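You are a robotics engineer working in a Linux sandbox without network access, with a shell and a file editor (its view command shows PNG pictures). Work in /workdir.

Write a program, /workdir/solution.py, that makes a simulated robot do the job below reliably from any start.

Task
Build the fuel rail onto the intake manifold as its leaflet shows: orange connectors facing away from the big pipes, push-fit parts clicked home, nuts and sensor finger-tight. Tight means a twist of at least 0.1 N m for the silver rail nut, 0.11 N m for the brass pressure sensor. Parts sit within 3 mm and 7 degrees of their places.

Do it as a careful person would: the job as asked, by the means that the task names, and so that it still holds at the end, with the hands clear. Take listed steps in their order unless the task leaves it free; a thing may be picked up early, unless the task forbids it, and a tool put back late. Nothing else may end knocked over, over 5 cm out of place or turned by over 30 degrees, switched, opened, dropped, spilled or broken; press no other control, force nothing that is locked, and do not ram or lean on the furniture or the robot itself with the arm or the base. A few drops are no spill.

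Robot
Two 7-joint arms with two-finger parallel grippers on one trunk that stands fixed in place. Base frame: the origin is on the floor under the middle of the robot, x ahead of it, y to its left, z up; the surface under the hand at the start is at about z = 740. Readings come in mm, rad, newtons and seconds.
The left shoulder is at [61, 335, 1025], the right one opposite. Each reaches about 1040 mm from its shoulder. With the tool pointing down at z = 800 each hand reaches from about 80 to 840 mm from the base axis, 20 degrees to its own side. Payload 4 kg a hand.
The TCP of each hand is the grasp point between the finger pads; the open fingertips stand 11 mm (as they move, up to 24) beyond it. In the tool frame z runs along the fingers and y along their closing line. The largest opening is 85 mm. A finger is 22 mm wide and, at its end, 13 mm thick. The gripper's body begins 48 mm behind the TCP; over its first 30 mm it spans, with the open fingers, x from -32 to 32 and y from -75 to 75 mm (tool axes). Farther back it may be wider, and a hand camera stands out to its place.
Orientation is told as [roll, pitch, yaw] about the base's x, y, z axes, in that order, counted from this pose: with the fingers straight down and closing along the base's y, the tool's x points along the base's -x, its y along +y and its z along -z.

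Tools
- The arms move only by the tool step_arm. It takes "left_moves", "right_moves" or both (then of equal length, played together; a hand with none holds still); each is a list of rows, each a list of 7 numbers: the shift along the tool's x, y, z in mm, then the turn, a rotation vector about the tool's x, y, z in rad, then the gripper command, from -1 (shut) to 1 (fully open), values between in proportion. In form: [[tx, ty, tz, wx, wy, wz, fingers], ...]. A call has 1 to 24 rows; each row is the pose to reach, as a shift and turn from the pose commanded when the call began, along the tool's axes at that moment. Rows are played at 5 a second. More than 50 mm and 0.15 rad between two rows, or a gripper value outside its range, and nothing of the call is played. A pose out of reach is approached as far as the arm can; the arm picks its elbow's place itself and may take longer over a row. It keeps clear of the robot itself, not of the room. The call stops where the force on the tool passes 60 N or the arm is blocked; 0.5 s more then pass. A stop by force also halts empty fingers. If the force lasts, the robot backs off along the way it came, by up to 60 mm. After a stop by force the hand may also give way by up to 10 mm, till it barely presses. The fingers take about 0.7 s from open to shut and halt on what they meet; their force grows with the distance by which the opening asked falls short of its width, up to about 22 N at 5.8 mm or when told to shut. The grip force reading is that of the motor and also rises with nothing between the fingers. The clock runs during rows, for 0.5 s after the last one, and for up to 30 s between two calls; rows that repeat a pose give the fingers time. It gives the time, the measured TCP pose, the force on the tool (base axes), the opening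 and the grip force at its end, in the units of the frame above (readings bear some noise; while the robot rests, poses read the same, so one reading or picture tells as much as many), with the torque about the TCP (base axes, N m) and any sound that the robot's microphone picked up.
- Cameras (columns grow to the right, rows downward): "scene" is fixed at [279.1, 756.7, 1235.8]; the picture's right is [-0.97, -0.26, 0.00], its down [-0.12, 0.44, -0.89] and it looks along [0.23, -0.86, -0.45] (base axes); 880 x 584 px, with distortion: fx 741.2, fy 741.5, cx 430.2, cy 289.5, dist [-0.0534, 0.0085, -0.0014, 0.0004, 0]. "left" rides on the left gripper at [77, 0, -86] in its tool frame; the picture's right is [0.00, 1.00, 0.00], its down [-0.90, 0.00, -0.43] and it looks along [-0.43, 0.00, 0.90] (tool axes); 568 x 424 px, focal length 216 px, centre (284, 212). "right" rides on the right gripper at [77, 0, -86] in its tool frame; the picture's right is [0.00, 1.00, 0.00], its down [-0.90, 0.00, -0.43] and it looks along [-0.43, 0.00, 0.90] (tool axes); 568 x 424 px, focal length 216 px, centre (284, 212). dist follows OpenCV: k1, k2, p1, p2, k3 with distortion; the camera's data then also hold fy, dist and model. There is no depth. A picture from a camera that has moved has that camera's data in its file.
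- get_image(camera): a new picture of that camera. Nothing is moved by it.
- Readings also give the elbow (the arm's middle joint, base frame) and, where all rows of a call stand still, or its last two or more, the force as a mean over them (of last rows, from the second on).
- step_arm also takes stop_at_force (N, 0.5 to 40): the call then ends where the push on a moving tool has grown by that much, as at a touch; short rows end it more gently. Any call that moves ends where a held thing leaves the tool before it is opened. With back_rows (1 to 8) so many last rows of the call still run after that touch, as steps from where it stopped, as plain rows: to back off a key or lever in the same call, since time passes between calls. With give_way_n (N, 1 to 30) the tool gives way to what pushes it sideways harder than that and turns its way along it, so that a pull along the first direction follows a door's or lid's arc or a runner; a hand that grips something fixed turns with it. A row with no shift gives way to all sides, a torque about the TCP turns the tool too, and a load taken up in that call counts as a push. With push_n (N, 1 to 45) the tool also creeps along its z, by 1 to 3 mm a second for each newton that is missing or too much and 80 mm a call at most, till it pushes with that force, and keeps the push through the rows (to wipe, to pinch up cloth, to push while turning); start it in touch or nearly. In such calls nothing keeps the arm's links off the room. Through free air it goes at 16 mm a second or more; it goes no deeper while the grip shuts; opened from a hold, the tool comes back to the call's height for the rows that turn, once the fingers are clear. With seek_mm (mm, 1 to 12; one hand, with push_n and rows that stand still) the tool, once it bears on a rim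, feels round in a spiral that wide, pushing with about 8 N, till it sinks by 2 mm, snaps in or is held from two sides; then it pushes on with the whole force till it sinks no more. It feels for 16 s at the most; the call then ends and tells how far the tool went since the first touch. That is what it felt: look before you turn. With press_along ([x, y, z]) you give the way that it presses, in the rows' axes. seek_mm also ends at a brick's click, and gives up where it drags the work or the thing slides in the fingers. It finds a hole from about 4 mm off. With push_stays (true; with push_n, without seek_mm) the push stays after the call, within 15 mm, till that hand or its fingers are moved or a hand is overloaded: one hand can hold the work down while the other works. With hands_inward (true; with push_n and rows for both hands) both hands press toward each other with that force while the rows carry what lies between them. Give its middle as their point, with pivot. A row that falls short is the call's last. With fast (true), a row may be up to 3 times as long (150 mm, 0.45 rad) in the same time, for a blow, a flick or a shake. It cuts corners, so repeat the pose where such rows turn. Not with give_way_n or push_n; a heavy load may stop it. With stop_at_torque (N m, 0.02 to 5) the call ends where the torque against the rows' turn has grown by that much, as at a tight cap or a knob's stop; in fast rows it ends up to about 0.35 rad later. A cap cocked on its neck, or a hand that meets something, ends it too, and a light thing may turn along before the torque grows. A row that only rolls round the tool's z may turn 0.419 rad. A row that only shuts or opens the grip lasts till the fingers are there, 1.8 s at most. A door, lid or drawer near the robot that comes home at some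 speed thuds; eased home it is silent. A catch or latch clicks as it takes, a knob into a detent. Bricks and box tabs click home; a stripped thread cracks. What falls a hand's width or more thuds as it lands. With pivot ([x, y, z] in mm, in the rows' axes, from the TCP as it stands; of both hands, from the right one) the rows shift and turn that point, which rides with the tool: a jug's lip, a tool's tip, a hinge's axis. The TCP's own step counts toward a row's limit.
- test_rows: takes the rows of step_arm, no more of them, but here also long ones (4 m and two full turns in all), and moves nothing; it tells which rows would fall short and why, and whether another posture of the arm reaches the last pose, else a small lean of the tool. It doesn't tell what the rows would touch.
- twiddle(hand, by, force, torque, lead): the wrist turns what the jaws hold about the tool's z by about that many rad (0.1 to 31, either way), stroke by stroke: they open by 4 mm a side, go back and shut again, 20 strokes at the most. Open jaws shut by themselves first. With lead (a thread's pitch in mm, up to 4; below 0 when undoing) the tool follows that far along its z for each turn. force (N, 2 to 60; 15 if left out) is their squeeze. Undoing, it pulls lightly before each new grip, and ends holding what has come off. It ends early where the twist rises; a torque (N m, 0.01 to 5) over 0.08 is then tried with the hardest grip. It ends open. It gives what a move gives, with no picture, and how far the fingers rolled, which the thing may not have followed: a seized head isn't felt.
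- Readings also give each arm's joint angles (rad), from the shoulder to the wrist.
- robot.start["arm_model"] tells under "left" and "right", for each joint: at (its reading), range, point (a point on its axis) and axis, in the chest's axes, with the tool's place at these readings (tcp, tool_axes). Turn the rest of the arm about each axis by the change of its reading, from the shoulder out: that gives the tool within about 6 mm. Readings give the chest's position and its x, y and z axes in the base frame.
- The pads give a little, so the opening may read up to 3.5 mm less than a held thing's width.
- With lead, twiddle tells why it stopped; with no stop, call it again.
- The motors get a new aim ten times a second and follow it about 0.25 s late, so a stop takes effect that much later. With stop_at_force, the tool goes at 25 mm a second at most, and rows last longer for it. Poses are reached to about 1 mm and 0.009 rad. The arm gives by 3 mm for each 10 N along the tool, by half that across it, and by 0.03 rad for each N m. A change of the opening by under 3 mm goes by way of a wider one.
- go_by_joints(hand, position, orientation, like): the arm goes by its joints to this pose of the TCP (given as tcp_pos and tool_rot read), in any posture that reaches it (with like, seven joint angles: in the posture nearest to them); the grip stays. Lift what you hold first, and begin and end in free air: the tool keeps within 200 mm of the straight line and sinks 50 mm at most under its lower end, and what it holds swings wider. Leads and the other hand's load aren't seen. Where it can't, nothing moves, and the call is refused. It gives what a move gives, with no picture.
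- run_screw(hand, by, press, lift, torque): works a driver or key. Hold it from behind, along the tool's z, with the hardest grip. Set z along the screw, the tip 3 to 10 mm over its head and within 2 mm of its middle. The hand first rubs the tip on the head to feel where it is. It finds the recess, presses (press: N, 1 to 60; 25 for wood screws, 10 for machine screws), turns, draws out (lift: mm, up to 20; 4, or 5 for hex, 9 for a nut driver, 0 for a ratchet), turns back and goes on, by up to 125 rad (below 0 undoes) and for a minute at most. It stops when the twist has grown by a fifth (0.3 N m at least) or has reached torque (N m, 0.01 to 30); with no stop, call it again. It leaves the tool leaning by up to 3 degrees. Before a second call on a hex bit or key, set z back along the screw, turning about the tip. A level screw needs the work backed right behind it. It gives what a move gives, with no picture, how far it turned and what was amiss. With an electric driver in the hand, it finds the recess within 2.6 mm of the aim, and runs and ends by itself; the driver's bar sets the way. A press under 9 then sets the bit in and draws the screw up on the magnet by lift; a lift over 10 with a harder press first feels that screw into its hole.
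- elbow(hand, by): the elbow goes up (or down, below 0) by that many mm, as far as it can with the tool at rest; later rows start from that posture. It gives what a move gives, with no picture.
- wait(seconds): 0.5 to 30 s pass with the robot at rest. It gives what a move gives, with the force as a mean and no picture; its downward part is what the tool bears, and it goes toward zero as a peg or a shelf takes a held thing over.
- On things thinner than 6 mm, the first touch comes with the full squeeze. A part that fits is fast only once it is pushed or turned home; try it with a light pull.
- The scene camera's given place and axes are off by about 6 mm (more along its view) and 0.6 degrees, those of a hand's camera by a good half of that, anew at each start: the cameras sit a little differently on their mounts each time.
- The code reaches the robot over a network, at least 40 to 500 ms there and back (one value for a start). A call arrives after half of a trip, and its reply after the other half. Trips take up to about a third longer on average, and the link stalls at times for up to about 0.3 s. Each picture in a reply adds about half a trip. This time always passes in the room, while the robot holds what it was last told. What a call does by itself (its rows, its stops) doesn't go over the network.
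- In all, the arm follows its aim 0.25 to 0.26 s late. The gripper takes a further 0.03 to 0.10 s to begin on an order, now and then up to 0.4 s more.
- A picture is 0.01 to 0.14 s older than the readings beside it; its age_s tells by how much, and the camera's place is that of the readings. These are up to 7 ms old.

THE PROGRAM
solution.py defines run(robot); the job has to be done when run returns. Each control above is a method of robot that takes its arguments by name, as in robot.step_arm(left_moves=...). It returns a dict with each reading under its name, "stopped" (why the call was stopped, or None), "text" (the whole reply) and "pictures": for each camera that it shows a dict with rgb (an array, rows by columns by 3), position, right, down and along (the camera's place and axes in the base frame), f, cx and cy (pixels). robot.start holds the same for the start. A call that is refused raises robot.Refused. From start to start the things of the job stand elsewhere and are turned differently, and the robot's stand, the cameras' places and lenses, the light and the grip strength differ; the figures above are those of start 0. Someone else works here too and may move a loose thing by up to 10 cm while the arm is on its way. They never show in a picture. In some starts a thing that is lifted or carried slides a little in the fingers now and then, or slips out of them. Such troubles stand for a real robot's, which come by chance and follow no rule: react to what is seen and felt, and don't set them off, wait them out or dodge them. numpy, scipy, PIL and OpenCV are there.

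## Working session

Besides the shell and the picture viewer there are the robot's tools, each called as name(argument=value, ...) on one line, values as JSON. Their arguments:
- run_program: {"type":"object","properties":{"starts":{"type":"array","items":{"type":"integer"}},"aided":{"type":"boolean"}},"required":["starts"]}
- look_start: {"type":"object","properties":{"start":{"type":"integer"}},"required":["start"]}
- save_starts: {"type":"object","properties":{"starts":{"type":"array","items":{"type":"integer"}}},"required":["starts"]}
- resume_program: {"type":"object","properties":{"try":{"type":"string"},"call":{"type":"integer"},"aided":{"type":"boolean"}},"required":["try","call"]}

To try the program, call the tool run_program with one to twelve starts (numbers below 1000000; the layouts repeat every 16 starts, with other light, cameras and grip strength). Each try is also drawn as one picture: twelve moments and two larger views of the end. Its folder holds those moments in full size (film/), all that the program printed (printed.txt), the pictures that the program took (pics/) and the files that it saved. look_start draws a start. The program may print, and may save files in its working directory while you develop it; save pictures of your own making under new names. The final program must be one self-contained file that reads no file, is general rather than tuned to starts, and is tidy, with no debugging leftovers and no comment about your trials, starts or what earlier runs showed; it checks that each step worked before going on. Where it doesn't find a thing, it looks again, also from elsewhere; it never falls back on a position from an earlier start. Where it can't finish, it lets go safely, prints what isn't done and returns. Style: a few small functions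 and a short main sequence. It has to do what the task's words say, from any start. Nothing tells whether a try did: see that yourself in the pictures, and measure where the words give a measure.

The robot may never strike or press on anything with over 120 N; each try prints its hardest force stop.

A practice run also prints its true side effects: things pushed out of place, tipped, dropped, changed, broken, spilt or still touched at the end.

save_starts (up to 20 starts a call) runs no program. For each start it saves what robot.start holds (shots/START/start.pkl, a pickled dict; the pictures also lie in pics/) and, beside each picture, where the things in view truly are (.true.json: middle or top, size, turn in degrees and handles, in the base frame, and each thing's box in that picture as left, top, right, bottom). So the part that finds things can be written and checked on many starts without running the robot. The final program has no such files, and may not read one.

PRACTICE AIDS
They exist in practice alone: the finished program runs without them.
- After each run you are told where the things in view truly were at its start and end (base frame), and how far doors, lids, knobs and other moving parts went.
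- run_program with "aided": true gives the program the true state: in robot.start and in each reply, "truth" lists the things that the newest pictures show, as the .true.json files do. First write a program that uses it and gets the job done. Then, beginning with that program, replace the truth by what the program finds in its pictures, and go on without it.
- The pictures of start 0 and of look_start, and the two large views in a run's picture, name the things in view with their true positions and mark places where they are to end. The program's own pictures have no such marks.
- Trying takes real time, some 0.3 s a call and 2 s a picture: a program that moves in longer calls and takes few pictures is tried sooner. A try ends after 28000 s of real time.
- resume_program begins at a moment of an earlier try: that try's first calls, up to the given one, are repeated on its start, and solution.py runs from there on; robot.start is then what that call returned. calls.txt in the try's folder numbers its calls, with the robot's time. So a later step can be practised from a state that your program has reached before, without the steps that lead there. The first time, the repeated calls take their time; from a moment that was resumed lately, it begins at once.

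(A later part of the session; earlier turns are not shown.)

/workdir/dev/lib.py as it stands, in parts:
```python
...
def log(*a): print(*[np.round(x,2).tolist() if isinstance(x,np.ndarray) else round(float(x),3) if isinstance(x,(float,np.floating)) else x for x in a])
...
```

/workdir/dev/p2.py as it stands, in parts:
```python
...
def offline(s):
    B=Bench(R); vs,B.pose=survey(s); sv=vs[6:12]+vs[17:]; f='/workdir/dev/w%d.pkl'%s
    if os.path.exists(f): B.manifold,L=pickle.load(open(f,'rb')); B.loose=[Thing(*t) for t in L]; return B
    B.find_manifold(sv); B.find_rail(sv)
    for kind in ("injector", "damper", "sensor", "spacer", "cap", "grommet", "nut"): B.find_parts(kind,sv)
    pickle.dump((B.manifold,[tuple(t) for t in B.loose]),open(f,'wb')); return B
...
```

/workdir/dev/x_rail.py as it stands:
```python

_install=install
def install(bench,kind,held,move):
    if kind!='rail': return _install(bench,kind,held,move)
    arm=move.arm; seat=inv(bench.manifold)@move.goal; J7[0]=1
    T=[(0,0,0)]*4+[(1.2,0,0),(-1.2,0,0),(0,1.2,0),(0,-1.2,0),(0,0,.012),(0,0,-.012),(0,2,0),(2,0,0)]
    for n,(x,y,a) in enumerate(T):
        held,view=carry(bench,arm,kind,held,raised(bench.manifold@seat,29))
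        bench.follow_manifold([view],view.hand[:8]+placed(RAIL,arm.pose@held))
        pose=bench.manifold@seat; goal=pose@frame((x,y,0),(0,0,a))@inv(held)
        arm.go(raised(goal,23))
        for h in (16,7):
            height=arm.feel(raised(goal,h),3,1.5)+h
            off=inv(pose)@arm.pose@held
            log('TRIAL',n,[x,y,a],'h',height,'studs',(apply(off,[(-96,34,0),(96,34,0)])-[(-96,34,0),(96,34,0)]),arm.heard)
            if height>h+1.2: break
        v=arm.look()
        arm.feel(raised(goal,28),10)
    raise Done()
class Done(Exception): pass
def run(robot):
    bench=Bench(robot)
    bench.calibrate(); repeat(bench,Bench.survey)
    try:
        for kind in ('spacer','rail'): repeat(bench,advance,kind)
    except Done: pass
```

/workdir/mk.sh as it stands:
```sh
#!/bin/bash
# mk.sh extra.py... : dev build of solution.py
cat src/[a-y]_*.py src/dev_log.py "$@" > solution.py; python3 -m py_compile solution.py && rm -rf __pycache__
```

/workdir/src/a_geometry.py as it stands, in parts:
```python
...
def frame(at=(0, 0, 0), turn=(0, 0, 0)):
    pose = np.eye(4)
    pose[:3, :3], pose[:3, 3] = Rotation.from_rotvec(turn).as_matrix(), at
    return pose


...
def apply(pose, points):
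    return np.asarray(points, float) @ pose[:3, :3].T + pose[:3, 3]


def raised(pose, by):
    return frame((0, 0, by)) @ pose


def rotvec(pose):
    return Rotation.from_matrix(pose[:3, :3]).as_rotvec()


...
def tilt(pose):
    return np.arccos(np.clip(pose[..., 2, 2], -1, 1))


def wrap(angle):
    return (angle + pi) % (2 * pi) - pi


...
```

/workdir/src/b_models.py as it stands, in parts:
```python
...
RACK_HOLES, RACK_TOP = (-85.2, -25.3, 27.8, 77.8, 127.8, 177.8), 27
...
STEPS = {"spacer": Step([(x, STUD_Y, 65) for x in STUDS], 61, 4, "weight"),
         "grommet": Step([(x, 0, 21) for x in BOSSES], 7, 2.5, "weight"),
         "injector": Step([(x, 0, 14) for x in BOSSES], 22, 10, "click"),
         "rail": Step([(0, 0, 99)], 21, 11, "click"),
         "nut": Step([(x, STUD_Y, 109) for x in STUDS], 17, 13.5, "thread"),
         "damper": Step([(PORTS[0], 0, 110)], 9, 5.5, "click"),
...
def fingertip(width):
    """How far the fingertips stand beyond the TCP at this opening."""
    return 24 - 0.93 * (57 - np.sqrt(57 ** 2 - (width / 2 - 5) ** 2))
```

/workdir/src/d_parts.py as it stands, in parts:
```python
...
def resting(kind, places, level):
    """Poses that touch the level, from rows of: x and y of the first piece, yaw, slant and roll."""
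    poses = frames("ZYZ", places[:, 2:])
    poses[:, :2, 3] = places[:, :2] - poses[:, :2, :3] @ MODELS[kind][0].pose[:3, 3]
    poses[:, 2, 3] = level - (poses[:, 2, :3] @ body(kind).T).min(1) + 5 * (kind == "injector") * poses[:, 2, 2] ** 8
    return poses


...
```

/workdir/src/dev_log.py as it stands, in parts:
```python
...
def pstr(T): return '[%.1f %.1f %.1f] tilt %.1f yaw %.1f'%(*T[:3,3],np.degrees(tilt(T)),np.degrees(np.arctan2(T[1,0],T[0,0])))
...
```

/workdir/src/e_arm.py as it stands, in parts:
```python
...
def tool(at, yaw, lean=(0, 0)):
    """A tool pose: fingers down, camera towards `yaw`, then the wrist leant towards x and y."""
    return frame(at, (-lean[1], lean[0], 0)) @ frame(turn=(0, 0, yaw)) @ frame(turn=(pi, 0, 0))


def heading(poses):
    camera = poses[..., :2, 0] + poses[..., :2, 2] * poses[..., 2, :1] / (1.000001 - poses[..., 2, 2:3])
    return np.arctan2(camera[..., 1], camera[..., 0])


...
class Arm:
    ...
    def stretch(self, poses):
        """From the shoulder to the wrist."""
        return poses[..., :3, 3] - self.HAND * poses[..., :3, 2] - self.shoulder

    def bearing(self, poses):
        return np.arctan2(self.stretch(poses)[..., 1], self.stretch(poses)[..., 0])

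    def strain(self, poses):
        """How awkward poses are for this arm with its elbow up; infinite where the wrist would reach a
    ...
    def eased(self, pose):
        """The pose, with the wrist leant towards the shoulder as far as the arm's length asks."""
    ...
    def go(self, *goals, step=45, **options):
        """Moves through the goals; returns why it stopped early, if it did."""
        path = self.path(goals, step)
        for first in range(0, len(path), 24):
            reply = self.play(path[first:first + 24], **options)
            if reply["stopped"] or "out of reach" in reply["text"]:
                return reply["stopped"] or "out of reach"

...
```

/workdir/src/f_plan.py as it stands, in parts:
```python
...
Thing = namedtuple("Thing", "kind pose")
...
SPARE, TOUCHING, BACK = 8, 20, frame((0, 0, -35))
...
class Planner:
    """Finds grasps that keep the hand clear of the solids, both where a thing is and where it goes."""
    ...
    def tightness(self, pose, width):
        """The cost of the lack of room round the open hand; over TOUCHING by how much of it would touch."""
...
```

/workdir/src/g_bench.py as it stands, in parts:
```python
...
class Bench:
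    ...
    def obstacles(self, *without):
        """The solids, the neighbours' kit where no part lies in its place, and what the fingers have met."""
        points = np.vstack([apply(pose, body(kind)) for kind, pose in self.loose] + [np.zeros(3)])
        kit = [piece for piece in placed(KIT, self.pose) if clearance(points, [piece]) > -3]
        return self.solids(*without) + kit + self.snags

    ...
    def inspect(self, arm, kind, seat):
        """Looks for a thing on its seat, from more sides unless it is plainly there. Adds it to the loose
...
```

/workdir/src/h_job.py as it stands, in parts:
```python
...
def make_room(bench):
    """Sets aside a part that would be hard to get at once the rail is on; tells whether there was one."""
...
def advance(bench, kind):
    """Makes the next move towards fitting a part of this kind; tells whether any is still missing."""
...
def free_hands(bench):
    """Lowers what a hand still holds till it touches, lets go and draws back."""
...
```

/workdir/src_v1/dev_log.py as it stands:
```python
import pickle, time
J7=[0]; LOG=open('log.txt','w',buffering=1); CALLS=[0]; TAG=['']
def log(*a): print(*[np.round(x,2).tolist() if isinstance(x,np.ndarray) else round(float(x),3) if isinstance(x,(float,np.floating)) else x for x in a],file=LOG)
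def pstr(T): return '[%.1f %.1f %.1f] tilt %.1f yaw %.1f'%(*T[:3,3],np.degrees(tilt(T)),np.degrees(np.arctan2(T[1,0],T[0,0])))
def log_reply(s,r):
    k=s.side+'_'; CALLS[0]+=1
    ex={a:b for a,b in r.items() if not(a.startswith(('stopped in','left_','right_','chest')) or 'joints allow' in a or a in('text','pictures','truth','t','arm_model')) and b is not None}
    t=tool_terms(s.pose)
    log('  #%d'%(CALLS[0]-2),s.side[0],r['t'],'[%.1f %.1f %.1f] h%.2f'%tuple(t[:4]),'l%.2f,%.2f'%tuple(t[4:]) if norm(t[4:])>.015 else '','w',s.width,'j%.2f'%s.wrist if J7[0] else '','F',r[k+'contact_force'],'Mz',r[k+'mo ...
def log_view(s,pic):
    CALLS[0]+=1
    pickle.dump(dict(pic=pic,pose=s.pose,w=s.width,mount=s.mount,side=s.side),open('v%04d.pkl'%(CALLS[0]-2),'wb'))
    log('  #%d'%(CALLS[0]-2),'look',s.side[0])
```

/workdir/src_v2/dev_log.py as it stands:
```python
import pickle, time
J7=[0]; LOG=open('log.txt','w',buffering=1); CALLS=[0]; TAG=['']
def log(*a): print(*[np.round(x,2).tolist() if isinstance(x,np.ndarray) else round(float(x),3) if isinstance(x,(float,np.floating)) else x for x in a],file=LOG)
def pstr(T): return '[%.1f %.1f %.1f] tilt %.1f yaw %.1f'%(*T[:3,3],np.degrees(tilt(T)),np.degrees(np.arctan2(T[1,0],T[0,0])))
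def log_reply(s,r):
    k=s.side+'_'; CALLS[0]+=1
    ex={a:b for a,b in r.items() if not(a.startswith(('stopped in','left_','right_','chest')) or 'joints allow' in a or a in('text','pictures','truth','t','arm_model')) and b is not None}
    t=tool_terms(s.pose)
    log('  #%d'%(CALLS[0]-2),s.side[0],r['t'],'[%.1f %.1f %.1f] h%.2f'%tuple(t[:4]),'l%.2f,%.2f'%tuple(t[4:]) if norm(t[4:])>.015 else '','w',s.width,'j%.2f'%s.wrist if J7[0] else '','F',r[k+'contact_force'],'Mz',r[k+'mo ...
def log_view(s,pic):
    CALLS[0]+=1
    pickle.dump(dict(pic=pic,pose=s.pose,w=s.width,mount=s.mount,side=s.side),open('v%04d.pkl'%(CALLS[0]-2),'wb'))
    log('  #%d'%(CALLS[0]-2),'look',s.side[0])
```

```bash
cd /workdir && sleep 45; tail -4 /tmp/o2; cat > dev/p7.py <<'E'
import sys
args=sys.argv[1:]; sys.argv=sys.argv[:1]
exec(open('/workdir/dev/p2.py').read())
for s in map(int,args):
    OUT=[]; B=offline(s)
    while make_room(B): pass
    for kind in ('spacer','grommet'):
        while advance(B,kind): pass
    print('S',s,pstr(B.pose),pstr(inv(B.pose)@B.manifold))
    for nfit in (0,3):
        B.fitted=[t for t in B.fitted if t.kind!='injector']+[Thing('injector',frame(p)) for p in STEPS['injector'].seats[:nfit]]
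        solids=B.obstacles(*[t for t in B.loose if t.kind=='injector']); P=Planner(B.arms,solids,B.level)
        th=Thing('injector',resting('injector',np.array([(400,0,0,pi/2,0.)]),B.level)[0])
        print(' roll axis', th.pose[:3,:3].round(1).tolist())
        for lean in (45,60):
            print(' fitted',nfit,'lean',lean)
            for y in RACK_HOLES:
                row=[]
                for a in np.arange(0,360,15):
                    d=np.radians(a); L=np.radians(lean)
                    z=np.array([-np.sin(L)*np.cos(d),-np.sin(L)*np.sin(d),-np.cos(L)])
                    T=tool(apply(B.pose,(0,y,47))-z*(fingertip(17)-5),d+pi,(L*np.cos(d),L*np.sin(d)))
                    t=P.tightness(T,17); tb=P.tightness(T@BACK,17)
                    ok=[np.isfinite(arm.strain(raised(T,30))) for arm in B.arms]
                    row.append('#' if t>=20 else '+' if tb>=20 else 'B' if all(ok) else 'L' if ok[0] else 'R' if ok[1] else '.')
                print('   %5d'%y,''.join(row))
E
python3 dev/p7.py 1 12
```

```text
    gro r18 15>15; inj r17 8>11~; inj l17 45>45~; inj r76 14>15~; inj l17 45>45~; NONE there is no way to move the injector ['[102.7 168.2 12.0] tilt 93.1 yaw -116.5', '[-9.4 271.6 7.5] tilt 88.9 yaw 11.3']; cap l16 15>15 60s
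S 13 2s 17 
    spa l18 15>15; inj l17 29>60~; inj r17 0>2~; inj l17 30>60~; inj l17 29>60~; inj l17 15>15; inj l17 29>60~; inj r17 15>15; rai l20 0>1; dam r34 15>15; sen r25 10>10~; sen r25 40>60; cap r16 1>1; cap r18 6>7~; cap r16 41>45 47s
S 14 2s 17 
S 1 [385.3 149.4 739.6] tilt 0.0 yaw 0.0 [71.2 2.9 -0.4] tilt 0.0 yaw -90.1
 roll axis [[0.0, 0.0, 1.0], [0.0, 1.0, 0.0], [-1.0, 0.0, 0.0]]
 fitted 0 lean 45
     -85 ####LL.R........LL.RR###
     -25 +.LLL..........LLL.RR##R
      27 +.##L............L.RRRR.
      77 #####..............RRR##
     127 ###................R####
     177 ...................RR##.
 fitted 0 lean 60
     -85 #####............L.#####
     -25 #..##+.............#####
      27 ######.............+##R.
      77 #####...............RR##
     127 ###.................####
     177 #..................#####
 roll axis [[0.0, 0.0, 1.0], [0.0, 1.0, 0.0], [-1.0, 0.0, 0.0]]
 fitted 3 lean 45
     -85 #######R........LL.RR###
     -25 ####L..........LLL.#####
      27 ######...........L.RR###
      77 #####.#............#####
     127 ######.............R####
     177 ###...............######
 fitted 3 lean 60
     -85 #######..........L.#####
     -25 ########...........#####
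      27 ######...........#######
      77 ########...........#####
     127 ######...........#######
     177 ###................#####
S 12 [335.5 99.5 739.5] tilt 0.0 yaw 0.0 [73.0 -13.7 -0.3] tilt 0.0 yaw -89.9
 roll axis [[0.0, 0.0, 1.0], [0.0, 1.0, 0.0], [-1.0, 0.0, 0.0]]
 fitted 0 lean 45
     -85 ###LL............L..####
     -25 R.LL...............RR+#R
      27 R####..............RRRRR
      77 ####...............RR###
     127 .#.................R#+##
     177 ...................RR#R.
 fitted 0 lean 60
     -85 ###.#..............#####
     -25 #+###+.............#####
      27 #####...............##R#
      77 ####................####
     127 ##..................####
     177 +..................####+
 roll axis [[0.0, 0.0, 1.0], [0.0, 1.0, 0.0], [-1.0, 0.0, 0.0]]
 fitted 3 lean 45
     -85 ######...........L..####
     -25 ###L..#...........######
      27 #####..............R####
      77 #######...........######
     127 #####..............R####
     177 .##...............######
 fitted 3 lean 60
     -85 ######.............#####
     -25 #######...........######
      27 #######..........#######
      77 #######...........######
     127 #####............##+####
     177 ###...............######
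```

```bash
cd /workdir && cat /tmp/o2 | tail -4 | cut -c1-400; cat > dev/x_post.py <<'E'

def run(robot):
    rng=np.random.default_rng(int(robot.start['pictures']['scene']['rgb'].sum()))
    arms=[Arm(robot,'left'),Arm(robot,'right')]; Q={}
    _n=Arm.note
    def note(self,r,aim=None): Q[self.side]=np.array(r[self.side+'_joint angles']); Q['e']=r[self.side+'_elbow']; return _n(self,r,aim)
    Arm.note=note
    for a in arms[::-1]: a.go(a.home,a.home); log('HOME',a.side,Q[a.side]); a.q0=Q[a.side]
    for a in arms:
        for n in range(22):
            while True:
                p=(rng.uniform(260,485),rng.uniform(-150,330),860); d=rng.uniform(pi/3,5*pi/3); L,cam=[(.52,0),(.52,pi),(.785,0),(.785,pi),(1.05,pi),(1.05,pi)][rng.integers(6)]
                V,T=tool(p,d+cam),tool(p,d+cam,(L*np.cos(d),L*np.sin(d)))
                def ok(P): return 300<norm(a.stretch(P))<710 and abs(wrap(heading(P)-a.bearing(P)))<2.75-.4*(pi-tilt(P)) and a.bearing(P)*a.sign>-1.2
                if ok(T) and ok(V): break
            s0=a.go(raised(V,30),V); q0=Q[a.side]; t0=time.time()
            s1=a.go(T,T); q1=Q[a.side]; e=Q['e']; err=norm(rotvec(inv(T)@a.pose))
            s2=a.go(V,V); q2=Q[a.side]
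            log('TRIAL',a.side,np.array(p[:2]),d,L,cam,float(a.strain(T)),'|',s0,s1,s2,err,q0,q1,q2)
            if q2[5]<0 or abs(q2[4])>1.7 or s2:
                a.go(raised(a.aim,100)); s=a.go(a.home,a.home); log('ATHOME',s,Q[a.side])
                if Q[a.side][5]<0 or abs(Q[a.side][4])>1.7 or s:
                    try: a.note(robot.go_by_joints(hand=a.side,position=a.home[:3,3].tolist(),orientation=[0,0,0],like=a.q0.tolist())); log('RESTORED',Q[a.side])
                    except robot.Refused as r: log('REFUSED',r)
        a.go(raised(a.aim,100)); a.go(a.home,a.home)
E
./mk.sh dev/x_post.py; grep -h CALIB runs/018*/log.txt | head -1; python3 - <<'E'
exec(open('/workdir/dev/lib.py').read())
for s in range(16):
    d=(glob.glob('/workdir/runs/009_start%d'%s)+glob.glob('/workdir/runs/010_start%d'%s))[0]
    l=[x for x in open(d+'/log.txt') if x.startswith('mount')][-1]
    print(s,re.findall(r'\[([^\]]*)\] tilt',l)[0],end=' | ')
E
```

```text
    gro r18 15>15; inj r17 8>11~; inj l17 45>45~; inj r76 14>15~; inj l17 45>45~; NONE there is no way to move the injector ['[102.7 168.2 12.0] tilt 93.1 yaw -116.5', '[-9.4 271.6 7.5] tilt 88.9 yaw 11.3']; cap l16 15>15 60s
S 13 2s 17 
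    spa l18 15>15; inj l17 29>60~; inj r17 0>2~; inj l17 30>60~; inj l17 29>60~; inj l17 15>15; inj l17 29>60~; inj r17 15>15; rai l20 0>1; dam r34 15>15; sen r25 10>10~; sen r25 40>60; cap r16 1>1; cap r18 6>7~; cap r16 41>45 47s
S 14 2s 17 
CALIBRATED [3.48, 1.62, 5.33] [434.8 0.1 739.8] tilt 0.0 yaw 0.1
0 435.2 0.2 740.0 | 1 385.3 149.4 739.6 | 2 385.2 -0.4 739.8 | 3 484.5 99.9 739.9 | 4 484.3 100.1 739.4 | 5 435.2 49.6 739.9 | 6 435.2 49.8 739.4 | 7 485.1 -50.3 739.7 | 8 385.0 99.8 740.1 | 9 435.3 49.4 740.4 | 10 485.2 0.0 739.9 | 11 435.1 99.6 740.2 | 12 335.5 99.5 739.5 | 13 434.9 100.3 739.7 | 14 385.1 -50.0 739.7 | 15 435.1 -0.4 739.4 | 
```

```bash
pkill -f p2.py; cd /workdir
```

```text
(no output)
```

run_program(starts=[3,4,7,10,19,20,23,26])

```text
start 3: the program ran to its end; ended at 392 s after 150 calls; force stops 0; side effects: none; picture: runs/019_start3/film.png
truly, at the start (base frame, mm): intake manifold middle [582.0, 103.0, 803.0], turned -90.0 degrees; fuel rail middle [706.0, 136.0, 766.0], turned 92.0 degrees; injector grommet middle [364.0, 353.0, 747.0], turned -40.0 degrees; injector grommet middle [459.0, 365.0, 747.0], turned 95.0 degrees; injector grommet middle [389.0, 134.0, 747.0], turned -170.0 degrees; injector grommet middle [557.0, 333.0, 748.0], turned 153.0 degrees; rail spacer middle [576.0, -112.0, 760.0], turned -164.0 degrees; rail spacer middle [533.0, -143.0, 760.0], turned 29.0 degrees; brass pressure sensor middle [415.0, -138.0, 760.0], turned -135.0 degrees; red pulse damper middle [455.0, -68.0, 757.0], turned 54.0 degrees; fuel injector middle [442.0, 293.0, 748.0], turned -4.0 degrees; fuel injector middle [408.0, 47.0, 748.0], turned 166.0 degrees; fuel injector middle [362.0, 203.0, 748.0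], turned -89.0 degrees; fuel injector middle [536.0, 309.0, 748.0], turned 104.0 degrees; silver rail nut middle [653.0, 96.0, 745.0], turned -36.0 degrees; yellow dust cap middle [401.0, -25.0, 749.0], turned -22.0 degrees
truly, at the end (base frame, mm): intake manifold middle [582.0, 103.0, 803.0], turned -90.0 degrees; fuel rail middle [706.0, 136.0, 766.0], turned 92.0 degrees; injector grommet middle [364.0, 353.0, 747.0], turned -40.0 degrees; injector grommet middle [459.0, 365.0, 747.0], turned 95.0 degrees; injector grommet middle [389.0, 134.0, 747.0], turned -170.0 degrees; injector grommet middle [557.0, 333.0, 748.0], turned 153.0 degrees; rail spacer middle [576.0, -112.0, 760.0], turned -164.0 degrees; rail spacer middle [533.0, -143.0, 760.0], turned 29.0 degrees; brass pressure sensor middle [415.0, -138.0, 760.0], turned -135.0 degrees; red pulse damper middle [455.0, -68.0, 757.0], turned 54.0 degrees; fuel injector middle [442.0, 293.0, 748.0], turned -4.0 degrees; fuel injector middle [408.0, 47.0, 748.0], turned 166.0 degrees; fuel injector middle [362.0, 203.0, 748.0], turned -89.0 degrees; fuel injector middle [536.0, 309.0, 748.0], turned 104.0 degrees; silver rail nut middle [653.0, 96.0, 745.0], turned -36.0 degrees; yellow dust cap middle [401.0, -25.0, 749.0], turned -22.0 degrees

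start 4: the program ran to its end; ended at 360 s after 147 calls; force stops 0; side effects: none; picture: runs/019_start4/film.png
truly, at the start (base frame, mm): intake manifold middle [594.0, 85.0, 803.0], turned -91.0 degrees; fuel rail middle [696.0, 128.0, 766.0], turned 89.0 degrees; injector grommet middle [381.0, 223.0, 747.0], turned -32.0 degrees; injector grommet middle [470.0, 329.0, 747.0], turned 147.0 degrees; injector grommet middle [431.0, 3.0, 747.0], turned 109.0 degrees; injector grommet middle [398.0, 179.0, 747.0], turned -178.0 degrees; rail spacer middle [391.0, 48.0, 760.0], turned -134.0 degrees; rail spacer middle [498.0, -84.0, 760.0], turned -124.0 degrees; brass pressure sensor middle [379.0, 4.0, 760.0], turned 58.0 degrees; red pulse damper middle [404.0, -99.0, 756.0], turned 110.0 degrees; fuel injector middle [432.0, 122.0, 748.0], turned -113.0 degrees; fuel injector middle [668.0, 357.0, 748.0], turned 2.0 degrees; fuel injector middle [570.0, 342.0, 748.0], turned -88.0 degrees; fuel injector middle [438.0, 234.0, 751.0], turned -32.0 degrees; silver rail nut middle [451.0, -88.0, 745.0], turned 25.0 degrees; yellow dust cap middle [442.0, 197.0, 747.0], turned 163.0 degrees
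truly, at the end (base frame, mm): intake manifold middle [594.0, 85.0, 803.0], turned -91.0 degrees; fuel rail middle [696.0, 128.0, 766.0], turned 89.0 degrees; injector grommet middle [381.0, 223.0, 747.0], turned -32.0 degrees; injector grommet middle [470.0, 329.0, 747.0], turned 147.0 degrees; injector grommet middle [431.0, 3.0, 747.0], turned 109.0 degrees; injector grommet middle [398.0, 179.0, 747.0], turned -178.0 degrees; rail spacer middle [391.0, 48.0, 760.0], turned -134.0 degrees; rail spacer middle [498.0, -84.0, 760.0], turned -124.0 degrees; brass pressure sensor middle [379.0, 4.0, 760.0], turned 58.0 degrees; red pulse damper middle [404.0, -99.0, 756.0], turned 110.0 degrees; fuel injector middle [432.0, 122.0, 748.0], turned -113.0 degrees; fuel injector middle [668.0, 357.0, 748.0], turned 2.0 degrees; fuel injector middle [570.0, 342.0, 748.0], turned -88.0 degrees; fuel injector middle [438.0, 234.0, 751.0], turned -32.0 degrees; silver rail nut middle [451.0, -88.0, 745.0], turned 25.0 degrees; yellow dust cap middle [442.0, 197.0, 747.0], turned 163.0 degrees

start 7: the program ran to its end; ended at 423 s after 151 calls; force stops 0; side effects: none; picture: runs/019_start7/film.png
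truly, at the start (base frame, mm): intake manifold middle [595.0, -34.0, 803.0], turned -92.0 degrees; fuel rail middle [693.0, -47.0, 778.0], turned -90.0 degrees; injector grommet middle [377.0, -110.0, 747.0], turned -55.0 degrees; injector grommet middle [381.0, -231.0, 747.0], turned 45.0 degrees; injector grommet middle [604.0, 177.0, 747.0], turned 169.0 degrees; injector grommet middle [513.0, -193.0, 747.0], turned -21.0 degrees; rail spacer middle [461.0, 17.0, 760.0], turned 141.0 degrees; rail spacer middle [376.0, -23.0, 760.0], turned 170.0 degrees; brass pressure sensor middle [378.0, 113.0, 760.0], turned -6.0 degrees; red pulse damper middle [436.0, -35.0, 757.0], turned -143.0 degrees; fuel injector middle [390.0, 14.0, 748.0], turned 74.0 degrees; fuel injector middle [444.0, -185.0, 748.0], turned -17.0 degrees; fuel injector middle [403.0, 239.0, 748.0], turned 44.0 degrees; fuel injector middle [414.0, 88.0, 751.0], turned 165.0 degrees; silver rail nut middle [379.0, 80.0, 745.0], turned 75.0 degrees; yellow dust cap middle [439.0, -265.0, 749.0], turned -119.0 degrees
truly, at the end (base frame, mm): intake manifold middle [595.0, -34.0, 803.0], turned -92.0 degrees; fuel rail middle [693.0, -47.0, 778.0], turned -90.0 degrees; injector grommet middle [377.0, -110.0, 747.0], turned -55.0 degrees; injector grommet middle [381.0, -231.0, 747.0], turned 45.0 degrees; injector grommet middle [604.0, 177.0, 747.0], turned 169.0 degrees; injector grommet middle [513.0, -193.0, 747.0], turned -21.0 degrees; rail spacer middle [461.0, 17.0, 760.0], turned 141.0 degrees; rail spacer middle [376.0, -23.0, 760.0], turned 170.0 degrees; brass pressure sensor middle [378.0, 113.0, 760.0], turned -6.0 degrees; red pulse damper middle [436.0, -35.0, 757.0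], turned -143.0 degrees; fuel injector middle [390.0, 14.0, 748.0], turned 74.0 degrees; fuel injector middle [444.0, -185.0, 748.0], turned -17.0 degrees; fuel injector middle [403.0, 239.0, 748.0], turned 44.0 degrees; fuel injector middle [414.0, 88.0, 751.0], turned 165.0 degrees; silver rail nut middle [379.0, 80.0, 745.0], turned 75.0 degrees; yellow dust cap middle [439.0, -265.0, 749.0], turned -119.0 degrees

start 10: the program ran to its end; ended at 409 s after 152 calls; force stops 0; side effects: none; picture: runs/019_start10/film.png
truly, at the start (base frame, mm): intake manifold middle [590.0, -2.0, 803.0], turned -88.0 degrees; fuel rail middle [693.0, 3.0, 778.0], turned -90.0 degrees; injector grommet middle [512.0, -20.0, 747.0], turned 159.0 degrees; injector grommet middle [586.0, 248.0, 747.0], turned 141.0 degrees; injector grommet middle [514.0, 65.0, 747.0], turned 6.0 degrees; injector grommet middle [402.0, -179.0, 747.0], turned -153.0 degrees; rail spacer middle [446.0, 241.0, 760.0], turned -73.0 degrees; rail spacer middle [370.0, 224.0, 760.0], turned -123.0 degrees; brass pressure sensor middle [465.0, -199.0, 760.0], turned -90.0 degrees; red pulse damper middle [437.0, -131.0, 757.0], turned 167.0 degrees; fuel injector middle [540.0, 82.0, 755.0], turned 72.0 degrees; fuel injector middle [401.0, -26.0, 748.0], turned 90.0 degrees; fuel injector middle [483.0, 308.0, 748.0], turned 132.0 degrees; fuel injector middle [389.0, 81.0, 748.0], turned 125.0 degrees; silver rail nut middle [438.0, 20.0, 745.0], turned 161.0 degrees; yellow dust cap middle [510.0, -162.0, 749.0], turned 116.0 degrees
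truly, at the end (base frame, mm): intake manifold middle [590.0, -2.0, 803.0], turned -88.0 degrees; fuel rail middle [693.0, 3.0, 778.0], turned -90.0 degrees; injector grommet middle [512.0, -20.0, 747.0], turned 159.0 degrees; injector grommet middle [586.0, 248.0, 747.0], turned 141.0 degrees; injector grommet middle [514.0, 65.0, 747.0], turned 6.0 degrees; injector grommet middle [402.0, -179.0, 747.0], turned -153.0 degrees; rail spacer middle [446.0, 241.0, 760.0], turned -73.0 degrees; rail spacer middle [370.0, 224.0, 760.0], turned -123.0 degrees; brass pressure sensor middle [465.0, -199.0, 760.0], turned -90.0 degrees; red pulse damper middle [437.0, -131.0, 757.0], turned 167.0 degrees; fuel injector middle [540.0, 82.0, 755.0], turned 72.0 degrees; fuel injector middle [401.0, -26.0, 748.0], turned 90.0 degrees; fuel injector middle [483.0, 308.0, 748.0], turned 132.0 degrees; fuel injector middle [389.0, 81.0, 748.0], turned 125.0 degrees; silver rail nut middle [438.0, 20.0, 745.0], turned 161.0 degrees; yellow dust cap middle [510.0, -162.0, 749.0], turned 116.0 degrees

start 19: the program ran to its end; ended at 370 s after 147 calls; force stops 0; side effects: none; picture: runs/019_start19/film.png
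truly, at the start (base frame, mm): intake manifold middle [582.0, 103.0, 803.0], turned -90.0 degrees; fuel rail middle [706.0, 136.0, 766.0], turned 92.0 degrees; injector grommet middle [364.0, 353.0, 747.0], turned -40.0 degrees; injector grommet middle [459.0, 365.0, 747.0], turned 95.0 degrees; injector grommet middle [389.0, 134.0, 747.0], turned -170.0 degrees; injector grommet middle [557.0, 333.0, 748.0], turned 153.0 degrees; rail spacer middle [576.0, -112.0, 760.0], turned -164.0 degrees; rail spacer middle [533.0, -143.0, 760.0], turned 29.0 degrees; brass pressure sensor middle [415.0, -138.0, 760.0], turned -135.0 degrees; red pulse damper middle [455.0, -68.0, 757.0], turned 54.0 degrees; fuel injector middle [442.0, 293.0, 748.0], turned -4.0 degrees; fuel injector middle [408.0, 47.0, 748.0], turned 166.0 degrees; fuel injector middle [362.0, 203.0, 748.0], turned -89.0 degrees; fuel injector middle [536.0, 309.0, 748.0], turned 104.0 degrees; silver rail nut middle [653.0, 96.0, 745.0], turned -36.0 degrees; yellow dust cap middle [401.0, -25.0, 749.0], turned -22.0 degrees
truly, at the end (base frame, mm): intake manifold middle [582.0, 103.0, 803.0], turned -90.0 degrees; fuel rail middle [706.0, 136.0, 766.0], turned 92.0 degrees; injector grommet middle [364.0, 353.0, 747.0], turned -40.0 degrees; injector grommet middle [459.0, 365.0, 747.0], turned 95.0 degrees; injector grommet middle [389.0, 134.0, 747.0], turned -170.0 degrees; injector grommet middle [557.0, 333.0, 748.0], turned 153.0 degrees; rail spacer middle [576.0, -112.0, 760.0], turned -164.0 degrees; rail spacer middle [533.0, -143.0, 760.0], turned 29.0 degrees; brass pressure sensor middle [415.0, -138.0, 760.0], turned -135.0 degrees; red pulse damper middle [455.0, -68.0, 757.0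], turned 54.0 degrees; fuel injector middle [442.0, 293.0, 748.0], turned -4.0 degrees; fuel injector middle [408.0, 47.0, 748.0], turned 166.0 degrees; fuel injector middle [362.0, 203.0, 748.0], turned -89.0 degrees; fuel injector middle [536.0, 309.0, 748.0], turned 104.0 degrees; silver rail nut middle [653.0, 96.0, 745.0], turned -36.0 degrees; yellow dust cap middle [401.0, -25.0, 749.0], turned -22.0 degrees

start 20: the program ran to its end; ended at 356 s after 144 calls; force stops 0; side effects: none; picture: runs/019_start20/film.png
truly, at the start (base frame, mm): intake manifold middle [594.0, 84.0, 803.0], turned -91.0 degrees; fuel rail middle [696.0, 128.0, 766.0], turned 89.0 degrees; injector grommet middle [381.0, 223.0, 747.0], turned -32.0 degrees; injector grommet middle [470.0, 329.0, 747.0], turned 147.0 degrees; injector grommet middle [431.0, 3.0, 747.0], turned 109.0 degrees; injector grommet middle [398.0, 179.0, 747.0], turned -178.0 degrees; rail spacer middle [391.0, 48.0, 760.0], turned -134.0 degrees; rail spacer middle [498.0, -84.0, 760.0], turned -124.0 degrees; brass pressure sensor middle [379.0, 4.0, 760.0], turned 58.0 degrees; red pulse damper middle [404.0, -99.0, 756.0], turned 110.0 degrees; fuel injector middle [432.0, 122.0, 748.0], turned -113.0 degrees; fuel injector middle [668.0, 357.0, 748.0], turned 2.0 degrees; fuel injector middle [570.0, 341.0, 748.0], turned -88.0 degrees; fuel injector middle [438.0, 233.0, 751.0], turned -32.0 degrees; silver rail nut middle [451.0, -88.0, 745.0], turned 25.0 degrees; yellow dust cap middle [442.0, 197.0, 747.0], turned 163.0 degrees
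truly, at the end (base frame, mm): intake manifold middle [594.0, 84.0, 803.0], turned -91.0 degrees; fuel rail middle [696.0, 128.0, 766.0], turned 89.0 degrees; injector grommet middle [381.0, 223.0, 747.0], turned -32.0 degrees; injector grommet middle [470.0, 329.0, 747.0], turned 147.0 degrees; injector grommet middle [431.0, 3.0, 747.0], turned 109.0 degrees; injector grommet middle [398.0, 179.0, 747.0], turned -178.0 degrees; rail spacer middle [391.0, 48.0, 760.0], turned -134.0 degrees; rail spacer middle [498.0, -84.0, 760.0], turned -124.0 degrees; brass pressure sensor middle [379.0, 4.0, 760.0], turned 58.0 degrees; red pulse damper middle [404.0, -99.0, 756.0], turned 110.0 degrees; fuel injector middle [432.0, 122.0, 748.0], turned -113.0 degrees; fuel injector middle [668.0, 357.0, 748.0], turned 2.0 degrees; fuel injector middle [570.0, 341.0, 748.0], turned -88.0 degrees; fuel injector middle [438.0, 233.0, 751.0], turned -32.0 degrees; silver rail nut middle [451.0, -88.0, 745.0], turned 25.0 degrees; yellow dust cap middle [442.0, 197.0, 747.0], turned 163.0 degrees

start 23: the program ran to its end; ended at 402 s after 152 calls; force stops 0; side effects: none; picture: runs/019_start23/film.png
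truly, at the start (base frame, mm): intake manifold middle [595.0, -34.0, 803.0], turned -92.0 degrees; fuel rail middle [693.0, -47.0, 778.0], turned -90.0 degrees; injector grommet middle [377.0, -109.0, 747.0], turned -55.0 degrees; injector grommet middle [381.0, -231.0, 747.0], turned 45.0 degrees; injector grommet middle [604.0, 177.0, 747.0], turned 169.0 degrees; injector grommet middle [513.0, -193.0, 747.0], turned -21.0 degrees; rail spacer middle [461.0, 17.0, 760.0], turned 141.0 degrees; rail spacer middle [376.0, -23.0, 760.0], turned 170.0 degrees; brass pressure sensor middle [378.0, 113.0, 760.0], turned -6.0 degrees; red pulse damper middle [436.0, -35.0, 757.0], turned -142.0 degrees; fuel injector middle [390.0, 14.0, 748.0], turned 74.0 degrees; fuel injector middle [444.0, -185.0, 748.0], turned -17.0 degrees; fuel injector middle [403.0, 239.0, 748.0], turned 44.0 degrees; fuel injector middle [414.0, 88.0, 751.0], turned 165.0 degrees; silver rail nut middle [379.0, 80.0, 745.0], turned 75.0 degrees; yellow dust cap middle [440.0, -265.0, 749.0], turned -119.0 degrees
truly, at the end (base frame, mm): intake manifold middle [595.0, -34.0, 803.0], turned -92.0 degrees; fuel rail middle [693.0, -47.0, 778.0], turned -90.0 degrees; injector grommet middle [377.0, -109.0, 747.0], turned -55.0 degrees; injector grommet middle [381.0, -231.0, 747.0], turned 45.0 degrees; injector grommet middle [604.0, 177.0, 747.0], turned 169.0 degrees; injector grommet middle [513.0, -193.0, 747.0], turned -21.0 degrees; rail spacer middle [461.0, 17.0, 760.0], turned 141.0 degrees; rail spacer middle [376.0, -23.0, 760.0], turned 170.0 degrees; brass pressure sensor middle [378.0, 113.0, 760.0], turned -6.0 degrees; red pulse damper middle [436.0, -35.0, 757.0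], turned -142.0 degrees; fuel injector middle [390.0, 14.0, 748.0], turned 74.0 degrees; fuel injector middle [444.0, -185.0, 748.0], turned -17.0 degrees; fuel injector middle [403.0, 239.0, 748.0], turned 44.0 degrees; fuel injector middle [414.0, 88.0, 751.0], turned 165.0 degrees; silver rail nut middle [379.0, 80.0, 745.0], turned 75.0 degrees; yellow dust cap middle [440.0, -265.0, 749.0], turned -119.0 degrees

start 26: the program ran to its end; ended at 385 s after 150 calls; force stops 0; side effects: none; picture: runs/019_start26/film.png
truly, at the start (base frame, mm): intake manifold middle [590.0, -2.0, 803.0], turned -88.0 degrees; fuel rail middle [693.0, 3.0, 778.0], turned -90.0 degrees; injector grommet middle [512.0, -20.0, 747.0], turned 159.0 degrees; injector grommet middle [586.0, 248.0, 747.0], turned 141.0 degrees; injector grommet middle [514.0, 65.0, 747.0], turned 6.0 degrees; injector grommet middle [402.0, -179.0, 747.0], turned -153.0 degrees; rail spacer middle [446.0, 241.0, 760.0], turned -73.0 degrees; rail spacer middle [370.0, 224.0, 760.0], turned -123.0 degrees; brass pressure sensor middle [465.0, -199.0, 760.0], turned -90.0 degrees; red pulse damper middle [437.0, -131.0, 757.0], turned 167.0 degrees; fuel injector middle [540.0, 82.0, 755.0], turned 72.0 degrees; fuel injector middle [401.0, -26.0, 748.0], turned 90.0 degrees; fuel injector middle [483.0, 308.0, 748.0], turned 132.0 degrees; fuel injector middle [389.0, 81.0, 748.0], turned 125.0 degrees; silver rail nut middle [438.0, 20.0, 745.0], turned 161.0 degrees; yellow dust cap middle [510.0, -162.0, 749.0], turned 116.0 degrees
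truly, at the end (base frame, mm): intake manifold middle [590.0, -2.0, 803.0], turned -88.0 degrees; fuel rail middle [693.0, 3.0, 778.0], turned -90.0 degrees; injector grommet middle [512.0, -20.0, 747.0], turned 159.0 degrees; injector grommet middle [586.0, 248.0, 747.0], turned 141.0 degrees; injector grommet middle [514.0, 65.0, 747.0], turned 6.0 degrees; injector grommet middle [402.0, -179.0, 747.0], turned -153.0 degrees; rail spacer middle [446.0, 241.0, 760.0], turned -73.0 degrees; rail spacer middle [370.0, 224.0, 760.0], turned -123.0 degrees; brass pressure sensor middle [465.0, -199.0, 760.0], turned -90.0 degrees; red pulse damper middle [437.0, -131.0, 757.0], turned 167.0 degrees; fuel injector middle [540.0, 82.0, 755.0], turned 72.0 degrees; fuel injector middle [401.0, -26.0, 748.0], turned 90.0 degrees; fuel injector middle [483.0, 308.0, 748.0], turned 132.0 degrees; fuel injector middle [389.0, 81.0, 748.0], turned 125.0 degrees; silver rail nut middle [438.0, 20.0, 745.0], turned 161.0 degrees; yellow dust cap middle [510.0, -162.0, 749.0], turned 116.0 degrees
```

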